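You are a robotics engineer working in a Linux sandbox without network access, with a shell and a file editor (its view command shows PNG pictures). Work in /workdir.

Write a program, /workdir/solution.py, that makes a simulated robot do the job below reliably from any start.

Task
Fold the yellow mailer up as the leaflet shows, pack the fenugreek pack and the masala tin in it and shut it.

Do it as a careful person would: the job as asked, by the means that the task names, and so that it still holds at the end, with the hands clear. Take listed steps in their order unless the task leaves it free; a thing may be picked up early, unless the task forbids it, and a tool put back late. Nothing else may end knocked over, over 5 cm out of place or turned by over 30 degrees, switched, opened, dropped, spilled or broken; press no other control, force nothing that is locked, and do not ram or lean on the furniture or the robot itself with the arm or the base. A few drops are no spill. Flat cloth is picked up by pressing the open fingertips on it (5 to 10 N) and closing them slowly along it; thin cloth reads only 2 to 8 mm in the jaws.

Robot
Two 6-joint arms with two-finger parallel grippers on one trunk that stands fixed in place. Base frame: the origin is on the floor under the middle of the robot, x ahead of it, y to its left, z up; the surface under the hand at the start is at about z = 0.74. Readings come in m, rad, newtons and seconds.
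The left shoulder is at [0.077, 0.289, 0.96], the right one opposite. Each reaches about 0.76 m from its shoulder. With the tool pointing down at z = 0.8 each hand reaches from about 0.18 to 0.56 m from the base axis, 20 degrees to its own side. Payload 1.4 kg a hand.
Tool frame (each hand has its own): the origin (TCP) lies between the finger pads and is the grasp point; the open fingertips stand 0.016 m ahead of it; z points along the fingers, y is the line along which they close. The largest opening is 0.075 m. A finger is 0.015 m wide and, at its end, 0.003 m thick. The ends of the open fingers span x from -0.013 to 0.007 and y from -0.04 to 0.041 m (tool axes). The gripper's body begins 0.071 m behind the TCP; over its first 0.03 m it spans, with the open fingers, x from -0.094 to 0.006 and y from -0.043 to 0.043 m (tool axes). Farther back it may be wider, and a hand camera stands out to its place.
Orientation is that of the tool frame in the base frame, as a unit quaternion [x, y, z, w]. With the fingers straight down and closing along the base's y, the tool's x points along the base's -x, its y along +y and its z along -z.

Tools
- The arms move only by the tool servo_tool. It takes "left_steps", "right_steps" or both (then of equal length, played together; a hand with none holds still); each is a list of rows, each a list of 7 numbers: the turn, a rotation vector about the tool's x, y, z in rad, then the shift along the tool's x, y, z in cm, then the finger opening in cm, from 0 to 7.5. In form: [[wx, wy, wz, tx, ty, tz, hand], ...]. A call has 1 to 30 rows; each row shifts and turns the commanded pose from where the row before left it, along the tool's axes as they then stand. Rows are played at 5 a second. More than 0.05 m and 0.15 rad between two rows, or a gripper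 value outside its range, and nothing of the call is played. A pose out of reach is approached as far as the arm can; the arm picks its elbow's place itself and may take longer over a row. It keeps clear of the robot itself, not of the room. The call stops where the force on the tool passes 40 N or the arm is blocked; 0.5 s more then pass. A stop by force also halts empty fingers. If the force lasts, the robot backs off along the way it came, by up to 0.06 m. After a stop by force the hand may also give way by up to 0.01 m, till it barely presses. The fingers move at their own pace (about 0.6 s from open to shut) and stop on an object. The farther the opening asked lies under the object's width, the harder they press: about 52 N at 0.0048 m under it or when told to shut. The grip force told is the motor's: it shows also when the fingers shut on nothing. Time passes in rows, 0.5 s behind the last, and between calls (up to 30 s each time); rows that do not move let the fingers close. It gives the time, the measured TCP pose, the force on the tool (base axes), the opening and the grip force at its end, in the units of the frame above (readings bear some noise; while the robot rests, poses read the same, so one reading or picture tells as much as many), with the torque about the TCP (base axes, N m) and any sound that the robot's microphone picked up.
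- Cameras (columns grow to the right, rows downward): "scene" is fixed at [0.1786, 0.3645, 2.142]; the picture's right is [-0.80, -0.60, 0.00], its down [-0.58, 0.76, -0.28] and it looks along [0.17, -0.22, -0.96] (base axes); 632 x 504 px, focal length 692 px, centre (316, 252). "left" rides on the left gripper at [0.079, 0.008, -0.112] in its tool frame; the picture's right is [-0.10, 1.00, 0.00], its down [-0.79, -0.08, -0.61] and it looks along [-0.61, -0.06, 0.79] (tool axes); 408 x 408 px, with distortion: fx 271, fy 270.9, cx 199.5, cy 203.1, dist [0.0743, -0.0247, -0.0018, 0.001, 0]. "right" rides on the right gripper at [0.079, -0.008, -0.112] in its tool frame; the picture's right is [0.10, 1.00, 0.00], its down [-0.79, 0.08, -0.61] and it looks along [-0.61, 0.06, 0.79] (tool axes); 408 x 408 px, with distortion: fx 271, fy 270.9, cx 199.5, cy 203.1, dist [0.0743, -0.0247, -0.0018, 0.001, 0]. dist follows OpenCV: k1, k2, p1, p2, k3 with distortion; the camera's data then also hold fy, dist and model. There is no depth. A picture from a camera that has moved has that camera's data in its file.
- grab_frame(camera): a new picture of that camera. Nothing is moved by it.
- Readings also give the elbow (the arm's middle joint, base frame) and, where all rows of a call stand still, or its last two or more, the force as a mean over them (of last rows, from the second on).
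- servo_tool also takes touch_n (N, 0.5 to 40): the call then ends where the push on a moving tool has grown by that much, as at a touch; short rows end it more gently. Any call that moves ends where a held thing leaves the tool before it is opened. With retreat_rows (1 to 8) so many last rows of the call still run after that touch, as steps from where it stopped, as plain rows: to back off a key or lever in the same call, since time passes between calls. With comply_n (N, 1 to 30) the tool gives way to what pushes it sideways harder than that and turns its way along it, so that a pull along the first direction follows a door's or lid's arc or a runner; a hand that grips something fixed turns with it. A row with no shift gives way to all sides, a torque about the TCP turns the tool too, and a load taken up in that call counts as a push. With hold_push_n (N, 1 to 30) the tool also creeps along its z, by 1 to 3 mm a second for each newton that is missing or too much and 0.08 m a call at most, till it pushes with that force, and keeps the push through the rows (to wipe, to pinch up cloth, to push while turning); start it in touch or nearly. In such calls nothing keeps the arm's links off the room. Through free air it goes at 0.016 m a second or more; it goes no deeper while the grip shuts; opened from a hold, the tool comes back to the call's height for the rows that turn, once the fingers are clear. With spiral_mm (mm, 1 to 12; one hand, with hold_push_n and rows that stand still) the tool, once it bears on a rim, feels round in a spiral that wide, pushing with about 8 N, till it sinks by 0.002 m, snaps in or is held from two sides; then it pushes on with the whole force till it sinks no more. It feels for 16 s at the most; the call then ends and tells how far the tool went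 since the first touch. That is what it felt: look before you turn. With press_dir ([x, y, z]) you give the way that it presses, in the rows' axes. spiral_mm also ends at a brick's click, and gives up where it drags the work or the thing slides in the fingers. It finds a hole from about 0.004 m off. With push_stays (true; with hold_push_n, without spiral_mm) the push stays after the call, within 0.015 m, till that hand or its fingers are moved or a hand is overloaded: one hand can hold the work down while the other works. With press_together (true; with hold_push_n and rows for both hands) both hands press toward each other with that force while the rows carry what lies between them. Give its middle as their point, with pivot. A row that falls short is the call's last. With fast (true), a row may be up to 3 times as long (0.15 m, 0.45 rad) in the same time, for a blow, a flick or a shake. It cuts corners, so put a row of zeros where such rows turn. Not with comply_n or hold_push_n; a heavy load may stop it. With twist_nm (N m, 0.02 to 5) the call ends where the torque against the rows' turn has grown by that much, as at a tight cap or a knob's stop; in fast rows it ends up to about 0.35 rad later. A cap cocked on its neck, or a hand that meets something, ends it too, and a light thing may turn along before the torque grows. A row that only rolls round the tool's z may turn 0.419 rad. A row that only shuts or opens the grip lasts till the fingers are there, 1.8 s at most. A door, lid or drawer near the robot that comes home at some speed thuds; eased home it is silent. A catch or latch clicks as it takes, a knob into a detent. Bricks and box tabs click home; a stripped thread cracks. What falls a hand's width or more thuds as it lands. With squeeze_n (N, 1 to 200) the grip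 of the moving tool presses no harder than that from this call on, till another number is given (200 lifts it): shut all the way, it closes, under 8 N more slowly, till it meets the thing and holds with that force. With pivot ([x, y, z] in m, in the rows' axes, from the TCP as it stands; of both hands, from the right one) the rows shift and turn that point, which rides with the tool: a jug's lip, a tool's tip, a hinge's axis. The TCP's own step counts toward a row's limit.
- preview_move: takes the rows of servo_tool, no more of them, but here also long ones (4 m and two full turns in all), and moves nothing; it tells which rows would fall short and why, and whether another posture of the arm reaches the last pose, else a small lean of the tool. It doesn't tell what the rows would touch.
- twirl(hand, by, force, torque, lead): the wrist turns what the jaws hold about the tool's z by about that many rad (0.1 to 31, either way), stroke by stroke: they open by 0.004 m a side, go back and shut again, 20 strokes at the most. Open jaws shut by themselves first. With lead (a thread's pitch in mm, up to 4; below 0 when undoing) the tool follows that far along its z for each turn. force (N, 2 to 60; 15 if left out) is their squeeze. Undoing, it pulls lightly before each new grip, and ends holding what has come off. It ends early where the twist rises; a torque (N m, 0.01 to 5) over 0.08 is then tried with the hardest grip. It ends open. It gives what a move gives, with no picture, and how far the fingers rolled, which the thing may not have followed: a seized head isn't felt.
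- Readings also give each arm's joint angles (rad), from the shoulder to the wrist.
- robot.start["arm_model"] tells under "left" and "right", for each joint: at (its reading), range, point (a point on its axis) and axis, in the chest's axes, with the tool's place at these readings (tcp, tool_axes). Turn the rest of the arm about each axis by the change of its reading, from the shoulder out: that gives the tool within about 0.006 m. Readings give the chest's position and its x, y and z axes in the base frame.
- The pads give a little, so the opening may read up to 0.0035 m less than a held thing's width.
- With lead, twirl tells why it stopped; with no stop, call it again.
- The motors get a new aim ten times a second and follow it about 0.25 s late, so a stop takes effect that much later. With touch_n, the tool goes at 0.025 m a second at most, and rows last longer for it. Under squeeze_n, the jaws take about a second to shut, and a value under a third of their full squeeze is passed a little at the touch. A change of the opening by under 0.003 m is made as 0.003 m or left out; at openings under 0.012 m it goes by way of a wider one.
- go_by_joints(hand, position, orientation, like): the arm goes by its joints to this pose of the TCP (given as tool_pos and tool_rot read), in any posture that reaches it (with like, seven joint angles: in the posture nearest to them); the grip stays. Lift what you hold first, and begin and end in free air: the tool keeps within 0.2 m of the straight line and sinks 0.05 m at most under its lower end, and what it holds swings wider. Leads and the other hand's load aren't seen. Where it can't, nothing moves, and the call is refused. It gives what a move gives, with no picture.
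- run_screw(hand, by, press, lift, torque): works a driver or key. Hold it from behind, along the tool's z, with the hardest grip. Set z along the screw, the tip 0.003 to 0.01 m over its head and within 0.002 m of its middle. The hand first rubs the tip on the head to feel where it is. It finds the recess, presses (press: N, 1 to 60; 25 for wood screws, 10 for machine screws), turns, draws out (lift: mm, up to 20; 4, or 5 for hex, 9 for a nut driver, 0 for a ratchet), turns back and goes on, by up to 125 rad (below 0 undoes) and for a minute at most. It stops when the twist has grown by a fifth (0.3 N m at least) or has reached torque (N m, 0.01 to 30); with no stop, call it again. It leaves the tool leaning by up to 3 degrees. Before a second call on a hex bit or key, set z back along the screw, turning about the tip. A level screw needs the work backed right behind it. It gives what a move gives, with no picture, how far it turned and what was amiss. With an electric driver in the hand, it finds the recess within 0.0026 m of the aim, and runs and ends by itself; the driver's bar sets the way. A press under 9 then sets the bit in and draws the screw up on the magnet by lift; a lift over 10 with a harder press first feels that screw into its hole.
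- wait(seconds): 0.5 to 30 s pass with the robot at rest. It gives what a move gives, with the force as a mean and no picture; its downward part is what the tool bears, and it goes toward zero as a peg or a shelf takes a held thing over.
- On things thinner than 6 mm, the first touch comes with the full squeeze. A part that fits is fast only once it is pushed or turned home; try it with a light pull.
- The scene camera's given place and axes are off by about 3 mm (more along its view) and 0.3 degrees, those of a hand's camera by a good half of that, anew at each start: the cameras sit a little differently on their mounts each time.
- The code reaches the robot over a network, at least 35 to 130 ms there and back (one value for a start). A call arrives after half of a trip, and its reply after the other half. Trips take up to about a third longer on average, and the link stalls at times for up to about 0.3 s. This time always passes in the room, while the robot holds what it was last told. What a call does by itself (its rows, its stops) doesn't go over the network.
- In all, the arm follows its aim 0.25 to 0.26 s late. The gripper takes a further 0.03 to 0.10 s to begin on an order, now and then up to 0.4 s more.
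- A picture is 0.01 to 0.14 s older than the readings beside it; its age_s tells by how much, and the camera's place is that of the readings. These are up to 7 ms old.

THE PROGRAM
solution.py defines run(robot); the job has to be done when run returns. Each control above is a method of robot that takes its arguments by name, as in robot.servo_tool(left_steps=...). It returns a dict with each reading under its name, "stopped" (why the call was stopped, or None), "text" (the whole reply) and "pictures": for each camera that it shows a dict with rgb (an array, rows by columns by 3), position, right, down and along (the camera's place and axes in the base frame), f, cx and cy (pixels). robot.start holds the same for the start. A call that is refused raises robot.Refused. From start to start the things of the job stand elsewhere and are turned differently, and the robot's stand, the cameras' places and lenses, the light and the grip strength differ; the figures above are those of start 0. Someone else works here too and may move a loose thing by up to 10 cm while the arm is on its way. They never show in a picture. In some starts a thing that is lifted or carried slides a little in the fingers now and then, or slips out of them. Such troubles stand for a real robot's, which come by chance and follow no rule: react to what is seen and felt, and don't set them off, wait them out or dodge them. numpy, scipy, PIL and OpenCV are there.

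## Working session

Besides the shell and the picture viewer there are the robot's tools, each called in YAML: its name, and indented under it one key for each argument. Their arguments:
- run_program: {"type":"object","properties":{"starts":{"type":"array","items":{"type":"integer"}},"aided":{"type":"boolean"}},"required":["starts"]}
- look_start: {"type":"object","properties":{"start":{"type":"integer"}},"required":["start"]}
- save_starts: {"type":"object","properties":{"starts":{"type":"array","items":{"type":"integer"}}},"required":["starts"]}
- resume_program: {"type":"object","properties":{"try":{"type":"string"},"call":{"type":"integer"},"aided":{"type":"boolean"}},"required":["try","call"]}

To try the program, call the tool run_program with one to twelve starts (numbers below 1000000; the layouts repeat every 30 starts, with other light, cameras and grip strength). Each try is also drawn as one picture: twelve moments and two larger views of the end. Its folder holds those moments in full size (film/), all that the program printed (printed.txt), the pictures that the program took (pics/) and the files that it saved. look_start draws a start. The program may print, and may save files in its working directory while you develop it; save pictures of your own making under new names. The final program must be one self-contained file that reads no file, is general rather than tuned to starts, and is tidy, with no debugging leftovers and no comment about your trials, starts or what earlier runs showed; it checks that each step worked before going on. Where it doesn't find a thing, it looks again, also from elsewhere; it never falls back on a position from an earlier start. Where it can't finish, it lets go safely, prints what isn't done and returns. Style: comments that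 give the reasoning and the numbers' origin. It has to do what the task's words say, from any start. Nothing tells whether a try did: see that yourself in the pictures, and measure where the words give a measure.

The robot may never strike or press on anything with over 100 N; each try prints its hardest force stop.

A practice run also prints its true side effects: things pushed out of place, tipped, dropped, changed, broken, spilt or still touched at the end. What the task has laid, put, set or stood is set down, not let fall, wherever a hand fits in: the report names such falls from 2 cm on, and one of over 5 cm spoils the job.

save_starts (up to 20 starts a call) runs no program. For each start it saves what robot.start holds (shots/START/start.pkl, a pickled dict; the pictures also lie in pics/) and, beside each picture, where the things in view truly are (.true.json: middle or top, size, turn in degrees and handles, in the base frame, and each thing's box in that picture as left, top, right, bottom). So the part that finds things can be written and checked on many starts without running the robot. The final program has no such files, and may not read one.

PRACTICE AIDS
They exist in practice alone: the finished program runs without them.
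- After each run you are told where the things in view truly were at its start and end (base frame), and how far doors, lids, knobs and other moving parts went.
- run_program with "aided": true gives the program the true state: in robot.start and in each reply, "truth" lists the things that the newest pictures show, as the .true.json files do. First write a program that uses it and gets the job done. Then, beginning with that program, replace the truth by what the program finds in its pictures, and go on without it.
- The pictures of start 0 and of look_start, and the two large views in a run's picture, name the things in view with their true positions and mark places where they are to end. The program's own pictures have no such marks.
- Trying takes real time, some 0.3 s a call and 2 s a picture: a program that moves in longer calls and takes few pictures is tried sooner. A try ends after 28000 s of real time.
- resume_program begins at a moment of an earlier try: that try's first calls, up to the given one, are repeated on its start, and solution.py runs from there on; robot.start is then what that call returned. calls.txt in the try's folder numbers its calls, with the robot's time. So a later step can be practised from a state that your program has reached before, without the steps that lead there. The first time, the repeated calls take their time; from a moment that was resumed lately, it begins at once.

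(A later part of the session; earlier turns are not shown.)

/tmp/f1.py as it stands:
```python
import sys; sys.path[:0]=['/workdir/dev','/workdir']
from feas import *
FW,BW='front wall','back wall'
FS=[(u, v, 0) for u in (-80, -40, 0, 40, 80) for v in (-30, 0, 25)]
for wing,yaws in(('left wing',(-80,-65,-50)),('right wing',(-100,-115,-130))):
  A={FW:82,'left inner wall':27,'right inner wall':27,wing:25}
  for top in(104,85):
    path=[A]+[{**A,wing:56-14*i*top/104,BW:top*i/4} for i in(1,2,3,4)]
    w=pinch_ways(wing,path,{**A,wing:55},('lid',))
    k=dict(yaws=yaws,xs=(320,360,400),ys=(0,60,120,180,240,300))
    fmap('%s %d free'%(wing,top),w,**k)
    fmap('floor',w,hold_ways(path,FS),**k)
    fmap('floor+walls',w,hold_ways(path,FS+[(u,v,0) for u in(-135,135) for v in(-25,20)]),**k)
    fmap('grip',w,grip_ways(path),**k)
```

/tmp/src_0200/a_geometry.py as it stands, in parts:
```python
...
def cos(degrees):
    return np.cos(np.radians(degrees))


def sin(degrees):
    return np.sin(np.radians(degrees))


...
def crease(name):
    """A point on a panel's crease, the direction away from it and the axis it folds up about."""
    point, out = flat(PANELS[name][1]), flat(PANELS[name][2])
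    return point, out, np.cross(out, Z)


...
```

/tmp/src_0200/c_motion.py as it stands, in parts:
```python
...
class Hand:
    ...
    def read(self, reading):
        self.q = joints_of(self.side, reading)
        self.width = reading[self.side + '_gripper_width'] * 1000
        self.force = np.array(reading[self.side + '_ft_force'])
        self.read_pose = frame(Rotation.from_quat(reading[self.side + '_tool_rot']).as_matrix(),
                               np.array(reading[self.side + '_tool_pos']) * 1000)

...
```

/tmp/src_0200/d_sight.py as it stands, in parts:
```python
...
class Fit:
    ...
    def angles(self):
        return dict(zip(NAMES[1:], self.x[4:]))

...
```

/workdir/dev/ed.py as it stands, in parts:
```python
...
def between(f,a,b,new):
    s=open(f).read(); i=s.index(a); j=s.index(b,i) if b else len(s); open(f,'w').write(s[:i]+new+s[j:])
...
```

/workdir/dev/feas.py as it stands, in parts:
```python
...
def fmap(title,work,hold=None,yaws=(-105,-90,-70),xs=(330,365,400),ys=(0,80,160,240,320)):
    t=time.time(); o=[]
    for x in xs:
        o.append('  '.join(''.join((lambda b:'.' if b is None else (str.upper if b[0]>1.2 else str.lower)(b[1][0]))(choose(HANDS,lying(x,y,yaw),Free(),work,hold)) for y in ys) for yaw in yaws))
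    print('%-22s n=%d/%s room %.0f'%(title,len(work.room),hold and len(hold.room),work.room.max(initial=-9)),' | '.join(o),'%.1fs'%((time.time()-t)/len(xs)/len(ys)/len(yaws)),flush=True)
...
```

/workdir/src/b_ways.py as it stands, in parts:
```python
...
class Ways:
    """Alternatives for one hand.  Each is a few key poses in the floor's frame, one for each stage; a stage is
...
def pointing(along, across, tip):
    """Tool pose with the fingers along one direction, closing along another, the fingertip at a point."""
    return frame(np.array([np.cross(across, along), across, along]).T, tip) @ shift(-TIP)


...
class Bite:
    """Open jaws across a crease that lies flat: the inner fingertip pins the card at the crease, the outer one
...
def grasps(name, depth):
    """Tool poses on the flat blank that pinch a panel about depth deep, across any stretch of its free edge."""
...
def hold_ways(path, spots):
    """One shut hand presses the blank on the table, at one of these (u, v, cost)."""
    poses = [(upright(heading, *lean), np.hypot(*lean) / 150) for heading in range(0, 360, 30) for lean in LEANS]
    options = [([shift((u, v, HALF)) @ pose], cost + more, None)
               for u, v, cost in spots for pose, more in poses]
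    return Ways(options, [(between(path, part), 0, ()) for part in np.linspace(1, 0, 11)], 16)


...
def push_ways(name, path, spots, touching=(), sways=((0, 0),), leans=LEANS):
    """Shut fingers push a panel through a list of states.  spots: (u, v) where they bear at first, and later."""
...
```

```bash
cd /workdir; for s in 0 5 10 21 3 8; do echo "#$s"; grep -v '==\|look\|settle' runs/071_start$s/out.txt | cut -c1-230; done
```

```text
#0
-- left wall top (18, (8, 9), 70.5, 3.5)
plan 1.80 left room 47 [-196 8 15 h-90 l21,-0]
 engaged 71.8 inset 2.0 F [-0.9  0.8 20.4]
5:w71.8/4,4/F16 10:w71.4/7,7/F16 14:w71.0/9,9/F17 18:w71.0/12,11/F17 22:w69.9/13,14/F17 26:w69.6/15,17/F17 30:w69.2/15,22/F17 36:w68.4/15,29/F18 42:w60.7/0,8/F16 50:w60.7/0,8/F16
-- right wall top (18, (8, 9), 70.5, 3.5)
plan 1.58 left room 45 [196 -8 15 h-86 l-21,-12]
 engaged 65.1 inset -1.5 F [-5.4 -2.7 19.8]
 engaged 67.7 inset -2.9 F [-0.3  0.4 19.3]
 engaged 66.2 inset 1.9 F [ 0.6 -0.9 22.7]
 engaged 62.5 inset 6.7 F [ 0.2  0.1 21.7]
-- right wing (16, (9, 9), 58, 4)
drag [399. 165. -63.] [380. 200. -63.]
drag [375. 208. -65.] [340. 200. -65.]
plan 1.88 left room 43 [110 203 14 h-86 l-21,-12]
 engaged 65.1 inset 9.6 F [-2.9 -1.2 17.8]
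5:w62.2/8/F13 10:w61.8/13/F14 14:w61.4/18/F15 18:w61.4/23/F14 22:w61.1/27/F13 26:w59.9/9/F13 30:w59.9/9/F11 36:w59.9/9/F10 42:w52.9/9/F9 50:w52.5/9/F13
-- right wing (22, (9, 13), 58, 12)
plan 1.86 left room 42 [110 203 14 h-86 l-21,-12]
 engaged 70.7 inset 15.2 F [-0.   2.8 22.1]
5:w67.3/18/F14 10:w65.9/24/F15 14:w60.7/28/F14 18:w60.3/33/F13 22:w59.9/37/F11 26:w59.6/42/F11 30:w59.2/45/F10 36:w59.2/47/F8 42:w58.8/21/F7 50:w58.8/21/F10
-- front wall (16, (9, 13), 66, 4)
drag [329. 207. -65.] [400. 160. -65.]
plan 2.00 left room 33 [-60 -88 14 h-176 l-12,21]
 engaged 61.4 inset -6.9 F [ 1.1 -0.8 19.7]
 engaged 58.8 inset -5.6 F [ 1.4  1.9 19.1]
 engaged 59.6 inset -7.0 F [ 0.6  1.9 19.1]
 engaged 71.0 inset -0.0 F [ 1.6  1.4 18.8]
5:w71.0/6/F12 10:w68.4/12/F14 14:w68.1/16/F15 18:w68.1/21/F14 22:w67.7/25/F15 26:w67.3/29/F16 30:w66.2/8/F16 36:w65.9/8/F16 42:w58.5/8/F14 50:w58.1/8/F16
-- front wall (22, (9, 17), 66, 12)
plan 2.00 left room 31 [-60 -87 14 h-176 l-12,21]
 engaged 67.0 inset -3.4 F [ 0.6  0.3 19.7]
5:w67.0/14/F17 10:w62.2/19/F18 14:w60.3/23/F17 18:w59.6/27/F19 22:w59.6/31/F19 26:w58.5/35/F18 30:w58.5/39/F17 36:w58.5/46/F19 42:w58.5/51/F20 50:w58.5/59/F16
#5
-- left wall top (22, (9, 12), 70.5, 3.5)
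plan 2.00 left room 45 [-196 -8 15 h-94 l21,-12]
 engaged 69.8 inset 1.8 F [-0.9 -0.  23.5]
 engaged 72.5 inset 7.3 F [-0.2  1.2 25.2]
5:w69.4/3,4/F19 10:w69.0/6,6/F20 14:w69.0/8,8/F20 18:w68.6/10,11/F21 22:w68.6/13,13/F25 26:w68.3/15,15/F25 30:w67.9/18,16/F22 36:w67.5/24,17/F22 42:w61.6/13,32/F19 50:w60.8/12,42/F18
-- right wall top (22, (9, 12), 70.5, 3.5)
drag [ 368.   38. -111.] [ 400.  160. -105.]
plan 1.91 left room 45 [196 8 15 h-86 l-21,-12]
 engaged 63.6 inset -4.5 F [-1.2  2.1 23.8]
 engaged 69.4 inset -3.3 F [-1.3  0.4 23.7]
 engaged 72.5 inset 2.6 F [ 0.4  0.5 24.4]
5:w68.3/0,0/F18 10:w68.3/0,0/F16 14:w68.3/0,0/F15 18:w68.3/0,0/F14 22:w68.3/0,0/F14 26:w68.3/0,0/F13 30:w68.3/0,0/F13 36:w67.9/0,0/F11 42:w60.8/0,0/F11 50:w60.5/0,0/F14
-- right wing (22, (9, 13), 58, 4)
drag [ 401.  130. -107.] [ 360.  200. -115.]
plan 1.67 left room 43 [110 203 14 h-86 l-21,-12]
 engaged 70.2 inset 8.4 F [-1.3 -1.6 21.9]
5:w66.3/0/F18 10:w66.3/0/F17 14:w65.9/0/F16 18:w65.9/0/F16 22:w65.9/0/F16 26:w65.9/0/F12 30:w65.9/0/F14 36:w65.5/0/F16 42:w58.1/0/F15 50:w58.1/0/F13
-- right wing (16, (9, 18), 58, 12)
plan 1.64 left room 43 [110 203 14 h-86 l-21,-12]
 engaged 64.7 inset 6.7 F [ 1.1  2.1 19.1]
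5:w64.7/8/F15 10:w52.3/0/F11 14:w52.3/0/F12 18:w51.9/0/F13 22:w51.9/0/F11 26:w51.9/0/F12 30:w51.9/0/F13 36:w51.5/0/F16 42:w51.5/0/F14 50:w51.5/0/F12
-- front wall (22, (9, 17), 66, 4)
plan 1.74 left room 24 [-60 -88 14 h-4 l12,21]
 engaged 62.8 inset -7.4 F [-1.3 -0.1 22.2]
 engaged 64.0 inset -1.6 F [ 0.5  0.4 21.2]
 engaged 59.7 inset -1.7 F [-1.   1.2 19.8]
 engaged 58.5 inset -3.1 F [-0.5  1.3 19.4]
-- front wall (16, (12, 22), 66, 12)
plan 1.74 left room 24 [-60 -88 14 h-4 l12,21]
 engaged 61.6 inset -5.1 F [-2.4  0.7 15.9]
 engaged 64.7 inset 1.4 F [-1.4  0.3 18.6]
 engaged 61.6 inset 4.4 F [-0.5  0.1 18.5]
 engaged 62.8 inset 8.6 F [-0.2  1.7 16.9]
#10
-- left wall top (18, (9, 15), 70.5, 3.5)
plan 2.00 left room 45 [-196 -8 15 h-94 l21,-12]
 engaged 70.8 inset 0.2 F [-0.2 -0.7 23.7]
31 !! ['stopped in row 5 (left hand): the held thing left the tool; the commanded pose is now the measured one']
TROUBLE the left arm was stopped: stopped in row 5 (left hand): the held thing left the tool; the commanded pose is now the measured one
-- right wall top (18, (9, 15), 70.5, 3.5)
drag [499. 184. -65.] [440. 200. -95.]
43 !! ['stopped in row 1 (left hand): the force on the tool passed its limit at 40 N (the readings are from after the stop); the commanded pose is now the measured one']
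TROUBLE the left arm was stopped: stopped in row 1 (left hand): the force on the tool passed its limit at 40 N (the readings are from after the stop); the commanded pose is now the measured one
-- right wing (16, (9, 18), 58, 4)
drag [499. 184. -65.] [ 380.  280. -105.]
plan 1.84 left room 43 [110 203 14 h-86 l-21,-12]
 engaged 65.4 inset 7.9 F [-0.2 -1.8 18.5]
5:w65.2/7/F16 10:w62.9/13/F15 14:w62.4/18/F15 18:w62.2/23/F14 22:w61.7/28/F16 26:w61.0/10/F16 30:w61.0/10/F18 36:w60.8/10/F16 42:w53.2/10/F16 50:w53.1/10/F17
-- right wing (22, (9, 9), 58, 12)
plan 1.70 left room 42 [110 203 14 h-86 l-21,-12]
 engaged 72.8 inset 10.4 F [-0.6 -2.8 24.7]
5:w65.8/10/F18 10:w65.5/15/F19 14:w65.1/20/F18 18:w62.2/26/F17 22:w61.7/30/F15 26:w61.3/35/F19 30:w60.9/39/F18 36:w60.3/15/F18 42:w60.2/15/F16 50:w60.1/15/F17
-- front wall (16, (12, 22), 66, 4)
drag [ 382.  261. -109.] [ 400.  320. -125.]
plan 1.82 left room 24 [-60 -88 14 h-4 l12,21]
 engaged 64.0 inset -1.9 F [ 0.1  0.2 22.2]
 engaged 65.2 inset 0.8 F [ 0.4  1.6 21.9]
 engaged 61.3 inset 0.6 F [-1.3  0.8 21.6]
 engaged 67.3 inset 12.1 F [-0.6  2.3 20.1]
5:w65.0/7/F17 10:w64.7/12/F17 14:w62.9/0/F16 18:w62.9/0/F17 22:w62.9/0/F17 26:w62.7/0/F17 30:w62.6/0/F18 36:w62.4/0/F16 42:w54.9/0/F16 50:w54.7/0/F16
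-- front wall (22, (9, 13), 66, 12)
plan 1.86 left room 42 [-35 -88 14 h-4 l12,21]
 engaged 64.8 inset -5.1 F [ 1.2  2.3 24.1]
 engaged 65.9 inset -1.5 F [ 0.5 -0.  25.9]
 engaged 67.9 inset 3.2 F [ 1.2 -1.3 26.7]
5:w67.8/6/F23 10:w67.3/12/F23 14:w67.1/16/F23 18:w66.6/20/F24 22:w66.4/24/F24 26:w65.9/28/F25 30:w54.7/7/F21 36:w54.6/7/F22 42:w54.5/7/F22 50:w54.6/7/F16
#21
-- left wall top (22, (8, 9), 70.5, 3.5)
plan 1.89 left room 45 [-196 -8 15 h-94 l21,-12]
 engaged 73.5 inset 2.4 F [ 0.3  0.7 23.5]
5:w73.3/4,4/F18 10:w73.2/6,6/F16 14:w72.8/9,9/F16 18:w69.3/11,11/F15 22:w69.2/13,12/F14 26:w68.8/16,14/F13 30:w68.6/19,14/F12 36:w70.1/4,-1/F17 42:w62.7/4,-1/F15 50:w62.5/4,-1/F14
-- right wall top (22, (8, 9), 70.5, 3.5)
plan 1.78 left room 45 [196 -8 15 h-86 l-21,-12]
 engaged 73.3 inset 5.8 F [ 1.3  1.9 22. ]
5:w73.2/4,4/F15 10:w72.8/7,7/F14 14:w72.6/9,9/F14 18:w70.5/0,-0/F13 22:w70.5/0,-0/F12 26:w70.5/0,-0/F11 30:w70.5/0,-0/F12 36:w70.3/0,-0/F10 42:w59.7/0,-0/F8 50:w61.7/0,-0/F12
-- right wing (22, (9, 9), 58, 12)
drag [501. 271. -87.] [360. 240. -87.]
plan 1.77 left room 43 [110 203 14 h-86 l-21,-12]
 engaged 71.4 inset 12.7 F [ 0.1  1.5 21.4]
5:w61.0/0/F14 10:w61.0/0/F15 14:w61.0/0/F13 18:w60.8/0/F11 22:w60.8/0/F12 26:w60.6/0/F11 30:w60.6/0/F11 36:w60.6/0/F11 42:w60.4/0/F12 50:w60.4/0/F13
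-- right wing (16, (9, 13), 58, 4)
plan 1.75 left room 43 [110 203 14 h-86 l-21,-12]
 engaged 66.3 inset 13.0 F [ 0.1 -0.4 16.5]
5:w61.9/0/F11 10:w61.7/0/F13 14:w61.6/0/F13 18:w61.6/0/F13 22:w61.6/0/F12 26:w61.6/0/F11 30:w61.4/0/F11 36:w61.4/0/F10 42:w54.1/0/F12 50:w54.1/0/F12
-- front wall (22, (9, 13), 66, 12)
drag [347. 250. -83.] [440. 240. -83.]
drag [400. 240. -80.] [420. 240. -80.]
plan 1.41 left room 43 [-35 -88 14 h-176 l-12,21]
 engaged 61.6 inset -10.8 F [ 0.   2.8 18.3]
 engaged 63.5 inset -4.9 F [ 1.9  1.5 19.6]
 engaged 68.4 inset 2.6 F [ 2.2  0.7 19.7]
TROUBLE the left arm does not reach there
-- front wall (16, (9, 17), 66, 4)
drag [401. 309. -72.] [420. 240. -72.]
198 !! ['stopped in row 4 (left hand): the force on the tool passed its limit at 44 N (the readings are from after the stop); the commanded pose is now the measured one']
TROUBLE the left arm was stopped: stopped in row 4 (left hand): the force on the tool passed its limit at 44 N (the readings are from after the stop); the commanded pose is now the measured one
#3
-- left wall top (18, (9, 12), 70.5, 3.5)
plan 1.84 left room 45 [-196 8 15 h-94 l21,-12]
 engaged 70.2 inset -2.5 F [ 0.6 -0.8 25.3]
 engaged 70.2 inset -0.2 F [ 0.9 -0.8 23.4]
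 engaged 71.3 inset 4.0 F [-1.1 -0.1 25.3]
46 !! ['stopped in row 1 (left hand): the held thing left the tool; the commanded pose is now the measured one']
TROUBLE the left arm was stopped: stopped in row 1 (left hand): the held thing left the tool; the commanded pose is now the measured one
-- right wall top (18, (9, 12), 70.5, 3.5)
plan 1.96 right room 45 [196 -8 15 h-86 l-21,-12]
 engaged 73.7 inset 5.0 F [ 0.7  1.1 21.2]
5:w73.4/4,4/F18 10:w71.8/7,7/F20 14:w71.6/9,9/F19 18:w71.3/12,12/F20 22:w71.0/14,14/F20 26:w70.5/18,15/F21 30:w70.2/22,15/F20 36:w69.4/5,-2/F19 42:w61.0/5,-2/F19 50:w60.8/5,-2/F15
-- right wing (16, (9, 13), 58, 12)
drag [401.  66. -69.] [340. 280. -69.]
drag [365. 237. -73.] [340. 280. -73.]
plan 1.36 left room 38 [110 203 14 h-81 l-19,-24]
 engaged 64.8 inset 9.6 F [-0.5 -0.9 21. ]
5:w61.8/10/F13 10:w54.3/15/F14 14:w54.0/19/F14 18:w54.0/23/F13 22:w53.7/27/F11 26:w53.5/31/F11 30:w53.2/35/F10 36:w52.7/13/F7 42:w52.4/13/F12 50:w52.4/13/F12
-- front wall (16, (9, 17), 66, 12)
drag [353. 269. -74.] [380. 240. -74.]
plan 1.66 left room 38 [35 -88 14 h-171 l-24,19]
143 !! ['stopped in row 3 (left hand): the force on the tool passed its limit at 40 N (the readings are from after the stop); the commanded pose is now the measured one']
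TROUBLE the left arm was stopped: stopped in row 3 (left hand): the force on the tool passed its limit at 40 N (the readings are from after the stop); the commanded pose is now the measured one
-- front wall (22, (12, 22), 66, 4)
plan 1.65 left room 38 [35 -88 14 h-171 l-24,19]
 engaged 65.1 inset -5.3 F [-1.7  0.6 27.2]
 engaged 61.8 inset -4.0 F [ 1.  -0.2 25. ]
 engaged 64.3 inset 0.8 F [-1.  -2.4 28.1]
 engaged 65.9 inset 8.3 F [-1.5  1.6 25.9]
#8
-- left wall top (22, (9, 15), 70.5, 3.5)
plan 2.00 left room 45 [-196 -8 15 h-94 l21,-12]
 engaged 72.9 inset 1.8 F [ 0.9 -0.1 27.4]
5:w72.9/3,3/F21 10:w71.0/6,6/F22 14:w71.0/9,9/F21 18:w70.6/11,11/F25 22:w70.2/13,13/F25 26:w69.8/16,15/F26 30:w69.4/20,15/F26 36:w69.0/26,15/F26 42:w62.4/17,27/F23 50:w61.6/17,37/F19
-- right wall top (22, (9, 15), 70.5, 3.5)
plan 2.00 left room 45 [196 -8 15 h-86 l-21,-12]
 engaged 70.2 inset 2.7 F [-2.6  0.1 25.7]
 engaged 67.9 inset 3.2 F [-1.5 -0.7 24.4]
 engaged 72.5 inset 12.0 F [-2.5 -1.1 24.5]
5:w69.8/5,5/F19 10:w69.8/7,7/F17 14:w69.4/10,10/F16 18:w69.0/12,12/F16 22:w69.0/14,14/F12 26:w68.6/17,14/F12 30:w68.6/21,14/F12 36:w67.9/4,-1/F11 42:w60.8/4,-1/F8 50:w60.8/4,-1/F11
-- right wing (22, (9, 18), 58, 12)
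drag [437. 284. -68.] [ 360.  240. -115.]
plan 1.92 left room 43 [110 203 14 h-86 l-21,-12]
 engaged 69.0 inset 8.7 F [-1.8 -1.3 23.9]
5:w56.2/0/F20 10:w56.2/0/F21 14:w56.2/0/F19 18:w56.2/0/F17 22:w56.2/0/F16 26:w55.8/0/F15 30:w55.8/0/F19 36:w55.8/0/F18 42:w55.8/0/F16 50:w55.4/0/F16
-- right wing (16, (9, 9), 58, 4)
plan 1.91 left room 43 [110 203 14 h-86 l-21,-12]
 engaged 61.6 inset 5.7 F [-0.4 -1.1 18.5]
5:w58.5/7/F15 10:w58.1/12/F14 14:w58.1/16/F11 18:w57.7/21/F15 22:w57.3/26/F16 26:w56.6/7/F17 30:w56.6/7/F17 36:w56.6/7/F16 42:w48.8/7/F15 50:w48.8/7/F16
-- front wall (22, (12, 22), 66, 12)
plan 1.66 left room 42 [-35 -88 14 h-4 l12,21]
 engaged 64.7 inset -6.7 F [ 1.3 -0.1 23.4]
 engaged 64.0 inset -1.0 F [-0.6  0.  22.6]
 engaged 61.6 inset -1.2 F [ 0.4  0.4 23.5]
 engaged 67.1 inset 9.2 F [-0.1 -0.9 25.1]
5:w66.7/7/F23 10:w64.4/12/F26 14:w59.3/16/F23 18:w59.3/20/F22 22:w58.1/24/F22 26:w58.1/28/F23 30:w58.1/32/F23 36:w58.1/38/F21 42:w58.1/43/F18 50:w58.1/51/F15
```

```bash
cd /workdir; sed -n 30,45p runs/071_start10/calls.txt | cut -c1-200; grep -A6 -B3 '^43 !!' runs/071_start10/out.txt | cut -c1-200; sed -n 194,200p runs/071_start21/calls.txt | cut -c1-200; cat dev/maps.py dev/feas.py dev/f1.py dev/lab.py dev/lay.py; python3 dev/lay.py | head -40
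```

```text
30 41.5 s servo_tool
31 43.3 s servo_tool
32 45.3 s servo_tool
33 47.1 s servo_tool
34 48.5 s servo_tool
35 53.2 s servo_tool
36 53.2 s grab_frame
37 53.4 s grab_frame
38 53.5 s grab_frame
39 55.5 s servo_tool
40 59.3 s servo_tool
41 59.4 s grab_frame
42 61.0 s servo_tool
43 62.0 s servo_tool
44 63.9 s servo_tool
45 65.8 s servo_tool
38 == t=53 [499. 184. -65.] B(3 -0 0)
-- right wall top (18, (9, 15), 70.5, 3.5)
drag [499. 184. -65.] [440. 200. -95.]
43 !! ['stopped in row 1 (left hand): the force on the tool passed its limit at 40 N (the readings are from after the stop); the commanded pose is now the measured one']
TROUBLE the left arm was stopped: stopped in row 1 (left hand): the force on the tool passed its limit at 40 N (the readings are from after the stop); the commanded pose is now the measured one
50 == t=71 [499. 184. -65.] 
-- right wing (16, (9, 18), 58, 4)
drag [499. 184. -65.] [ 380.  280. -105.]
62 == t=97 [ 380.  256. -107.] B(23 6 -2) BW=0
plan 1.84 left room 43 [110 203 14 h-86 l-21,-12]
194 301.0 s grab_frame
195 302.6 s servo_tool
196 306.2 s servo_tool
197 307.8 s servo_tool
198 309.1 s servo_tool
199 310.9 s servo_tool
200 312.4 s servo_tool
import sys,re
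src=open('/workdir/dev/dry.py').read()
exec(src[:src.index("try: G['main']")])
J=G['Job']; OPS=[]; _n=G['note']; cur=['']
class Free:
    edge=0
    def above(s,p): return p[...,2]*0+99
def plan(s,work,hold=None,_p=J.plan):
    OPS.append((open('out.txt').read().split('-- ')[-1].split('\n')[0],work,hold,dict(s.angles))); return _p(s,work,hold)
J.plan=plan
try: G['main'](g)
except G['Trouble'] as e: print(e)
H={h:G['Hand'](h,st) for h in G['SIDES']}; M={}
xs,ys,yaws=(300,340,380,420),(0,80,160,240,320),(-130,-115,-100,-85,-70,-55)
print('blocks x',xs,'groups yaw',yaws,'chars y',ys)
pat=sys.argv[2] if len(sys.argv)>2 else ''
extra=[('drag %d'%f,G['pinch_ways']('front wall',[{'front wall':f},{'front wall':max(f,72)}],{'front wall':max(f,72)}),None,0) for f in(36,79)]
for name,work,hold,_ in OPS+extra:
    if not re.search(pat,name): continue
    thr=work.merit.max()+(hold.merit.max()-1.3 if hold else 0)+.5
    f=lambda b:'.' if b is None else (str.upper if b[0]>thr else str.lower)(b[1][0])
    print('%-16s'%''.join(w[:4] for w in name.split()),' | '.join(' '.join(''.join(f(G['choose'](H,G['lying'](x,y,yaw),Free(),work,hold)) for y in ys) for yaw in yaws) for x in xs),flush=True)
import sys,time
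exec(open('/workdir/src/a_geometry.py').read()+open('/workdir/src/b_ways.py').read()+open('/workdir/src/c_motion.py').read())
import pickle; HANDS={h:Hand(h,pickle.load(open('/workdir/shots/0/start.pkl','rb'))) for h in SIDES}
np.set_printoptions(precision=1,suppress=True,linewidth=170)
class Free:
    edge=0
    def above(s,p): return p[...,2]*0+99
def fmap(title,work,hold=None,yaws=(-105,-90,-70),xs=(330,365,400),ys=(0,80,160,240,320)):
    t=time.time(); o=[]
    for x in xs:
        o.append('  '.join(''.join((lambda b:'.' if b is None else (str.upper if b[0]>1.2 else str.lower)(b[1][0]))(choose(HANDS,lying(x,y,yaw),Free(),work,hold)) for y in ys) for yaw in yaws))
    print('%-22s n=%d/%s room %.0f'%(title,len(work.room),hold and len(hold.room),work.room.max(initial=-9)),' | '.join(o),'%.1fs'%((time.time()-t)/len(xs)/len(ys)/len(yaws)),flush=True)
FLOOR=[(u,v,0) for u in(-80,-40,0,40,80) for v in(-30,25)]
WALLS=[(u,v,.5) for u in(-135,135) for v in(-25,20)]
if __name__=='__main__':
    print('blocks: x 330|365|400; groups: yaw -105 -90 -70; chars: y 0..320')
    A={}; FW='front wall'; BW='back wall'
    fmap('FW bite',bite_ways(FW,A,(-60,-35,35,60),63,(FW,)))
    fmap('FW twist',pinch_ways(FW,[{FW:39},{FW:135}],{FW:70}))
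    A={FW:79}; T=(BW,'left back ear','right back ear')
    for a in(0,14,25): fmap('BW bite %d'%a,bite_ways(BW,{**A,BW:a},(-111,111),59.5,T))
    fmap('rod 1',rod_ways({**A,BW:20},100),hold_ways([{**A,BW:a} for a in(20,70,100)],FLOOR))
    fmap('rod 2',rod_ways({**A,BW:40},140),hold_ways([{**A,BW:a} for a in(40,90,115,140)],FLOOR+WALLS))
    A[BW]=79
    for n in('left front ear','right front ear','left back ear','right back ear'):
        t=time.time(); P=[dict(A),{**A,n:135}]; w=pinch_ways(n,P); h=hold_ways([between(P,p) for p in(0,.5,1)],FLOOR); print('%.1f'%(time.time()-t),end=' '); fmap(n,w,h); A[n]=78
def why(options,stages,top=6):
    rows=[]
    for poses,c,d in options:
        r=[];o=[]
        for P,(ang,op,tch) in zip(poses,stages):
            pts=cloud(ang); k=pts[:,2]>2; loc=moved(inverse(P),pts[k]); pn=DOT_PANEL[k]; fr=~np.isin(pn,[INDEX[n] for n in tch])
            b=body_gap(loc)-4.5; f=np.where(fr,finger_gap(loc,op)-1.5,99); t=moved(P,CORNERS)[:,2].min()-6
            m=min(b.min(),f.min(),t); r.append(m); sh=lambda n:''.join(w[0] for w in n.split())
            o.append('%.0f'%m+('' if m>8 else 'T' if m==t else 'b:'+sh(NAMES[pn[b.argmin()]]) if m==b.min() else 'f:'+sh(NAMES[pn[f.argmin()]])))
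        rows.append((min(r),o,d))
    for m,o,d in sorted(rows,key=lambda r:-r[0])[:top]:
        print('  ',*o,*( (moved(d,TIP)[:2].round(),'dir %.0f'%np.degrees(np.arctan2(d[1,2],d[0,2])),'cam %.0f'%np.degrees(np.arctan2(d[1,0],d[0,0]))) if isinstance(d,np.ndarray) else (d,)))
def spy():
    f=Ways.__init__
    def init(self,*a): self.raw=a[:2]; f(self,*a)
    Ways.__init__=init
spy()
exec(open('/workdir/dev/feas.py').read().split("if __name__")[0]); exec('def why'+open('/workdir/dev/feas.py').read().split('def why')[1])
FW,BW='front wall','back wall'
A={FW:68,BW:64,'left front ear':77,'left back ear':77,'right front ear':81,'right back ear':82,'right inner wall':26,'left inner wall':32,'right outer wall':45,'right wing':18}
O=[]
f=Ways.__init__
def init(self,*a):
    O[:]=a[:2]; f(self,*a)
Ways.__init__=init
side=RIGHT
outer, top, inner = (side + part for part in (' outer wall', ' wall top', ' inner wall'))
ears = {f'{side} {end} ear': 92 for end in ('front', 'back')}
entry={**A,FW:90,outer:72,top:0,inner:0}
path=[A,{**entry,**ears,outer:92,top:8},{**entry,**ears,outer:92,top:45}]
try: pinch_ways(inner,path,entry,(outer,top,*ears),list(deep_grasps(side)),70)
except Trouble: pass
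print(len(O[0])); why(*O,top=12)
import sys,time,pickle,glob,os; sys.path[:0]=['/workdir/dev','/workdir']
exec(''.join(open('/workdir/src/'+f).read() for f in('a_geometry.py','b_ways.py','c_motion.py','d_sight.py')))
np.set_printoptions(precision=1,suppress=True,linewidth=170)
def logs(run,start='*'): return pickle.load(open(glob.glob('/workdir/runs/%03d_start%s'%(run,start))[0]+'/log.pkl','rb'))[1]
def mkview(l,raw=False,seat=None):
    n,c,rd,r,ang,box=l[:6]; H={h:Hand(h,rd) for h in SIDES}
    if len(l)>6:
        for h in H:
            for k in('seat',) if raw else l[6][h]: H[h].__dict__[k]=l[6][h][k]
    if seat is not None and c in H: H[c].seat=seat[c]
    return View(r['pictures'][c],H.values(),H.get(c))
def draw(f,k,zoom=1,crop=None):
    v=f.views[k]; P=f.panels(); own,spots,across,inside=f.edges(k,P); im=v.picture['rgb'][...,::-1].copy(); im=(255*(im/255.)**.8).astype(np.uint8); im[v.seen<.5]//=2
    q=project(v.picture,moved(inverse(f.camera(k)),carried(P,own,spots))); o=np.zeros(2)
    if not v.rider:
        c=project(v.picture,moved(inverse(f.camera(k)),P[0,:3,3]+(30,0,30))); zoom=408/(v.picture['f']/np.linalg.norm(P[0,:3,3]-v.pose[:3,3])*560); o=204-c*zoom
    elif zoom!=1: o=204-q.mean(0)*zoom
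    im=cv2.warpAffine(im,np.array([[zoom,0,o[0]],[0,zoom,o[1]]],float),(408,408),flags=cv2.INTER_CUBIC)
    if len(own):
        found,clear,_,_=f.measure(k,P,(own,spots,across,inside),2)
        for p,a,b,i in zip(q*zoom+o,found,clear,inside): cv2.circle(im,tuple(p.round().astype(int).tolist()),1,((255,0,0) if i else (0,160,0)) if b>.5 and abs(a)<1.5 else (0,0,255),-1)
    return im
def sheet(ims,nc=4):
    ims=list(ims)
    while len(ims)%nc and len(ims)>nc: ims.append(ims[0]*0)
    cv2.imwrite('/workdir/v/a.png',np.vstack([np.hstack(ims[k:k+nc]) for k in range(0,len(ims),nc)]))
import sys; sys.path.insert(0,'/workdir')
from util import *
from vis0 import OUT
ims=[]
for s in range(30):
    st,tr=load(s); b=tr.get('yellow mailer'); bd=tr.get('bamboo board')
    if s==0: print([k for k in tr if 'mailer' not in k])
    print(s,b and (b['centre'][:2],b['yaw']),bd and (bd['centre'][:2],bd['yaw']),[ (k[:8],tr[k]['centre'][:2],tr[k].get('yaw')) for k in tr if 'mailer' not in k and 'board' not in k and 'pack' not in k and 'tin' not in k])
    cam=st['pictures']['scene']
    im=rectify(cam,[0,0],-np.pi/2,.74,xr=(-.75,.55),yr=(0.0,.95),res=.004)
    im=np.ascontiguousarray(im[...,::-1]); P=lambda x,y:(int((-y+.75)/.004),int((.95-x)/.004))
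    for y in(.3,-.3): cv2.circle(im,P(.06,y),int(.55/.004),(0,0,255),1)
    cv2.putText(im,str(s),(4,20),0,.7,(0,0,255),2); ims.append(im)
cv2.imwrite('/workdir/v/a.png',np.vstack([np.hstack(ims[k:k+6]) for k in range(0,30,6)]))
['fenugreek pack', 'masala tin']
0 ([0.398, 0.166], -63.0) None []
1 ([0.367, 0.189], -80.0) None [('yellow t', [0.583, -0.441], None)]
2 ([0.307, 0.238], -115.0) None []
3 ([0.4, 0.069], -68.0) None []
4 ([0.461, 0.095], -77.0) ([0.453, -0.309], -87.0) []
5 ([0.369, 0.042], -112.0) None []
6 ([0.447, 0.14], -123.0) ([0.5, -0.249], -63.0) [('blue nap', [0.642, 0.668], None), ('yellow t', [0.633, -0.541], None)]
7 ([0.386, 0.103], -111.0) ([0.4, -0.232], 52.0) []
8 ([0.437, 0.282], -67.0) None [('yellow t', [0.633, -0.39], None)]
9 ([0.345, 0.129], -127.0) None [('yellow t', [0.533, -0.491], None)]
10 ([0.498, 0.187], -65.0) ([0.48, -0.177], -81.0) []
11 ([0.335, 0.116], -74.0) None [('yellow t', [0.583, -0.591], None)]
12 ([0.466, 0.091], -75.0) None [('yellow t', [0.683, -0.541], None)]
13 ([0.293, 0.253], -91.0) None [('yellow t', [0.533, -0.391], None)]
14 ([0.416, 0.345], -95.0) None []
15 ([0.386, 0.133], -69.0) None []
16 ([0.388, 0.272], -89.0) None [('yellow t', [0.583, -0.39], None)]
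17 ([0.486, 0.209], -23.0) ([0.457, -0.154], 84.0) []
18 ([0.435, 0.179], -81.0) ([0.402, -0.166], 117.0) []
19 ([0.354, 0.083], -92.0) ([0.46, -0.316], -88.0) []
20 ([0.377, 0.149], -121.0) ([0.479, -0.325], 9.0) []
21 ([0.5, 0.269], -87.0) None []
22 ([0.392, 0.199], -102.0) None []
23 ([0.41, 0.195], -106.0) ([0.387, -0.229], 116.0) []
24 ([0.396, 0.148], -95.0) ([0.417, -0.267], 5.0) []
25 ([0.353, 0.094], -93.0) ([0.347, -0.313], 42.0) []
26 ([0.337, 0.192], -93.0) None [('yellow t', [0.533, -0.49], None)]
27 ([0.373, 0.173], -74.0) ([0.345, -0.236], -132.0) []
28 ([0.442, 0.19], -71.0) ([0.548, -0.185], 62.0) [('yellow t', [0.633, -0.441], None)]
29 ([0.303, 0.163], -88.0) None [('yellow t', [0.533, -0.491], None)]
```

```bash
cd /workdir; cp -r src /tmp/src_0400; cat dev/ed.py; cat > /tmp/p.py <<'EOF'
exec(open('/workdir/dev/ed.py').read())
between(B,'class Bite:','def grasps(','''class Bite:
    """Open jaws across a crease that lies flat or nearly: the inner fingertip pins the card behind the crease, the
    outer one bears on a free edge, and tilting the hand about the inner one levers the panel up."""

    def __init__(self, name, along, camera, lean, width, risen):
        point, self.out, axis = crease(name)
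        self.point, self.camera, self.lean = point + abs(axis) * along, axis * camera, lean
        # The outer finger comes down 4.5 mm beyond the edge: on the table, or 7 mm under an edge that has risen.
        self.inset = np.clip(70.5 - width * cos(risen), 7, 12)
        run, rise = self.inset + width * cos(risen), width * sin(risen)
        self.first = max(-2.3, np.degrees(np.arctan2(rise - 7, run)))
        self.span = np.hypot(run, rise)
        self.opening = min(75, self.span + 4.5)
        self.inward = -np.sign(self.pose(0, 0)[:3, 1] @ self.out)

    def pose(self, tilt, height, opening=None):
        up = Z * cos(tilt) - self.out * sin(tilt)
        along = -up * cos(self.lean) - self.camera * sin(self.lean)
        across = np.cross(along, self.camera * cos(self.lean) - up * sin(self.lean))
        inner = self.point - self.out * self.inset + Z * height
        return pointing(along, across, inner + across * np.sign(across @ self.out) * (opening or self.opening) / 2)


def bite_ways(name, angles, places, width, touching, tilt):
    risen, options = angles.get(name, 0), []
    for along in places:
        for camera in (1, -1):
            for lean in (-22, -11, 0, 12, 24, 34):
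                bite = Bite(name, along, camera, lean, width, risen)
                poses = [bite.pose(bite.first, 1), bite.pose((bite.first + tilt) / 2, 2, bite.span), bite.pose(tilt, 2, bite.span)]
                options.append((poses, abs(lean - 12) / 60, bite))
    return Ways(options, [(angles, bite.opening, touching)] + [({**angles, name: angle + 8}, bite.span, touching)
                                                               for angle in ((risen + tilt) / 2, tilt)], 16)


''')
EOF
python3 /tmp/p.py; cat > dev/f1.py <<'EOF'
exec(open('/workdir/dev/feas.py').read().split("if __name__")[0]); exec('def why'+open('/workdir/dev/feas.py').read().split('def why')[1])
FW,BW='front wall','back wall'
K=dict(yaws=(-125,-105,-85,-65,-25),xs=(300,350,400,450,500),ys=(40,140,240,340))
T=(BW,'lid','left back ear','right back ear','left wing','right wing')
print(K)
for tilt in (42,58):
    fmap('BW bite %d'%tilt,bite_ways(BW,{},(-113,113),59.5,T,tilt),**K)
    fmap('FW bite %d'%tilt,bite_ways(FW,{},(-60,-35,35,60),63,(FW,),tilt),**K)
WALL_SPOTS = [(u, v, 0) for u in (-158, 158) for v in (-25, 0, 20)]
SIDE=[(s * a, b) for s in (-1, 1) for a in (35,45, 55, 65) for b in (-20,-10, 0, 10, 20, 30)]
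for a,b in ((20,90),(20,130),(20,150)):
    path=[{BW:a},{BW:b}]
    for hn,h in (('wall',hold_ways(path,WALL_SPOTS)),):
      for name,spots in (('right wing',[((140,200),(130,200))]),('left wing',[((-140,200),(-130,200))]),('flap',[((u,265),) for u in (-80,80)])):
        try: fmap('%s %d-%d'%(name,a,b),push_ways(name,path,spots,('lid',),[(0,0),(0,-20),(0,-40)],SIDE),h,**K)
        except Trouble: print(name,a,b,'none')
EOF
time python3 dev/f1.py
```

```text
def sub(f,a,b,n=1):
    s=open(f).read(); assert s.count(a)>=1,(f,a); open(f,'w').write(s.replace(a,b) if n==0 else s.replace(a,b,n))
def between(f,a,b,new):
    s=open(f).read(); i=s.index(a); j=s.index(b,i) if b else len(s); open(f,'w').write(s[:i]+new+s[j:])
A,B,C,D,E,F,XX='src/a_geometry.py','src/b_ways.py','src/c_motion.py','src/d_sight.py','src/e_job.py','dev/d_aid.py','dev/x.py'
{'yaws': (-125, -105, -85, -65, -25), 'xs': (300, 350, 400, 450, 500), 'ys': (40, 140, 240, 340)}
BW bite 42             n=24/None room 46 LLLL  LRLL  LLLL  RLLL  LLLL | LLLL  LLLL  LLLL  LLLL  LLLL | RLLL  LLLL  LLLL  LLLL  LLLL | RLLL  RLLL  LLLL  LLLL  LLLL | RrLL  Rr.L  LLL.  LLLL  LLLL 0.0s
FW bite 42             n=48/None room 46 lLLL  ...l  ....  .lll  LLLL | RLLL  RLLL  LLLL  LLLL  LLLL | RRLL  RRLL  LLLL  LLLL  LLLL | RrLL  Rr.l  lll.  LLLl  LLLL | RrlL  r...  ....  LLl.  LLLL 0.0s
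BW bite 58             n=24/None room 28 LLLL  lLLL  rllL  LLLL  RLLL | LLLL  LLLL  RLLL  RLLL  lLLL | RLLL  LLLL  LLLL  LLLL  lLLL | RLLL  RLLL  LLLL  LLLL  LLLL | RrLL  Rr.L  LLL.  LLLL  LLLL 0.0s
FW bite 58             n=48/None room 28 ....  ....  ....  ....  LLLL | R..L  r...  ....  LL..  LLLL | RR.l  rrr.  ....  Lll.  LLLL | Rrrl  rr..  ....  ll..  LLLL | rr..  ....  ....  l...  LLLL 0.0s
right wing 20-90       n=384/990 room 26 RRRR  RRRR  rrrr  rr.l  .... | RRRR  RRRR  rrrr  r...  .... | RRRR  rRRr  rrr.  ....  .... | RRRR  rrrr  r...  ....  .... | RRRR  rrrr  ....  ....  .... 0.2s
left wing 20-90        n=384/990 room 26 l...  llll  llll  Llll  ..ll | ....  lll.  llll  Llll  llll | ....  ll..  lll.  Llll  lll. | ....  ....  lll.  lll.  lll. | ....  ....  l...  lll.  lll. 0.1s
flap 20-90             n=1068/990 room 20 RRRR  RRRR  Lrll  LLll  Llll | RRRR  RRRr  Llll  LLll  Llll | RRRR  RRrl  lll.  Llll  lll. | RRRR  rr..  ....  Lll.  lll. | RRRr  ....  ....  ll..  lll. 0.2s
right wing 20-130      n=384/252 room 26 rrrr  rrRr  rrrr  ....  .... | rrrr  rRRr  rrrr  r...  .... | RRRR  rRRr  rrr.  ....  .... | rRrr  rrrr  r...  ....  .... | rrrr  rrrr  ....  ....  .... 0.1s
left wing 20-130       n=384/252 room 26 ....  l...  llll  llll  .... | ....  lll.  llll  llll  l... | ....  ll..  lll.  llll  lll. | ....  ....  lll.  lll.  lll. | ....  ....  l...  lll.  lll. 0.1s
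flap 20-130            n=1068/252 room 20 RRRr  rRRr  rrrl  ll.l  ll.. | RRRR  rrRr  lrl.  llll  lll. | RRRr  rrr.  lll.  llll  lll. | rrrr  rr..  ....  lll.  lll. | rrrr  ....  ....  ll..  ll.. 0.2s
right wing 20-150      n=380/174 room 26 ....  rrrr  rrrr  ....  .... | rrrr  rrrr  rrrr  r...  .... | rrrr  rrrr  rrr.  ....  .... | rrrr  rrrr  r...  ....  .... | rrr.  rrrr  ....  ....  .... 0.1s
left wing 20-150       n=380/174 room 26 ....  ll..  l.ll  ....  .... | ....  lll.  llll  ll.l  .... | ....  ll..  lll.  lll.  l... | ....  ....  lll.  lll.  .... | ....  ....  l...  lll.  .... 0.0s
flap 20-150            n=1068/174 room 20 ....  ....  r...  ...l  ll.. | rrr.  rrr.  ll..  l...  ll.. | rrrr  rrr.  lll.  lll.  l... | rrrr  rr..  ....  lll.  .... | rrr.  ....  ....  ll..  .... 0.1s
real	2m3.181s
user	1m56.335s
sys	0m5.834s
```

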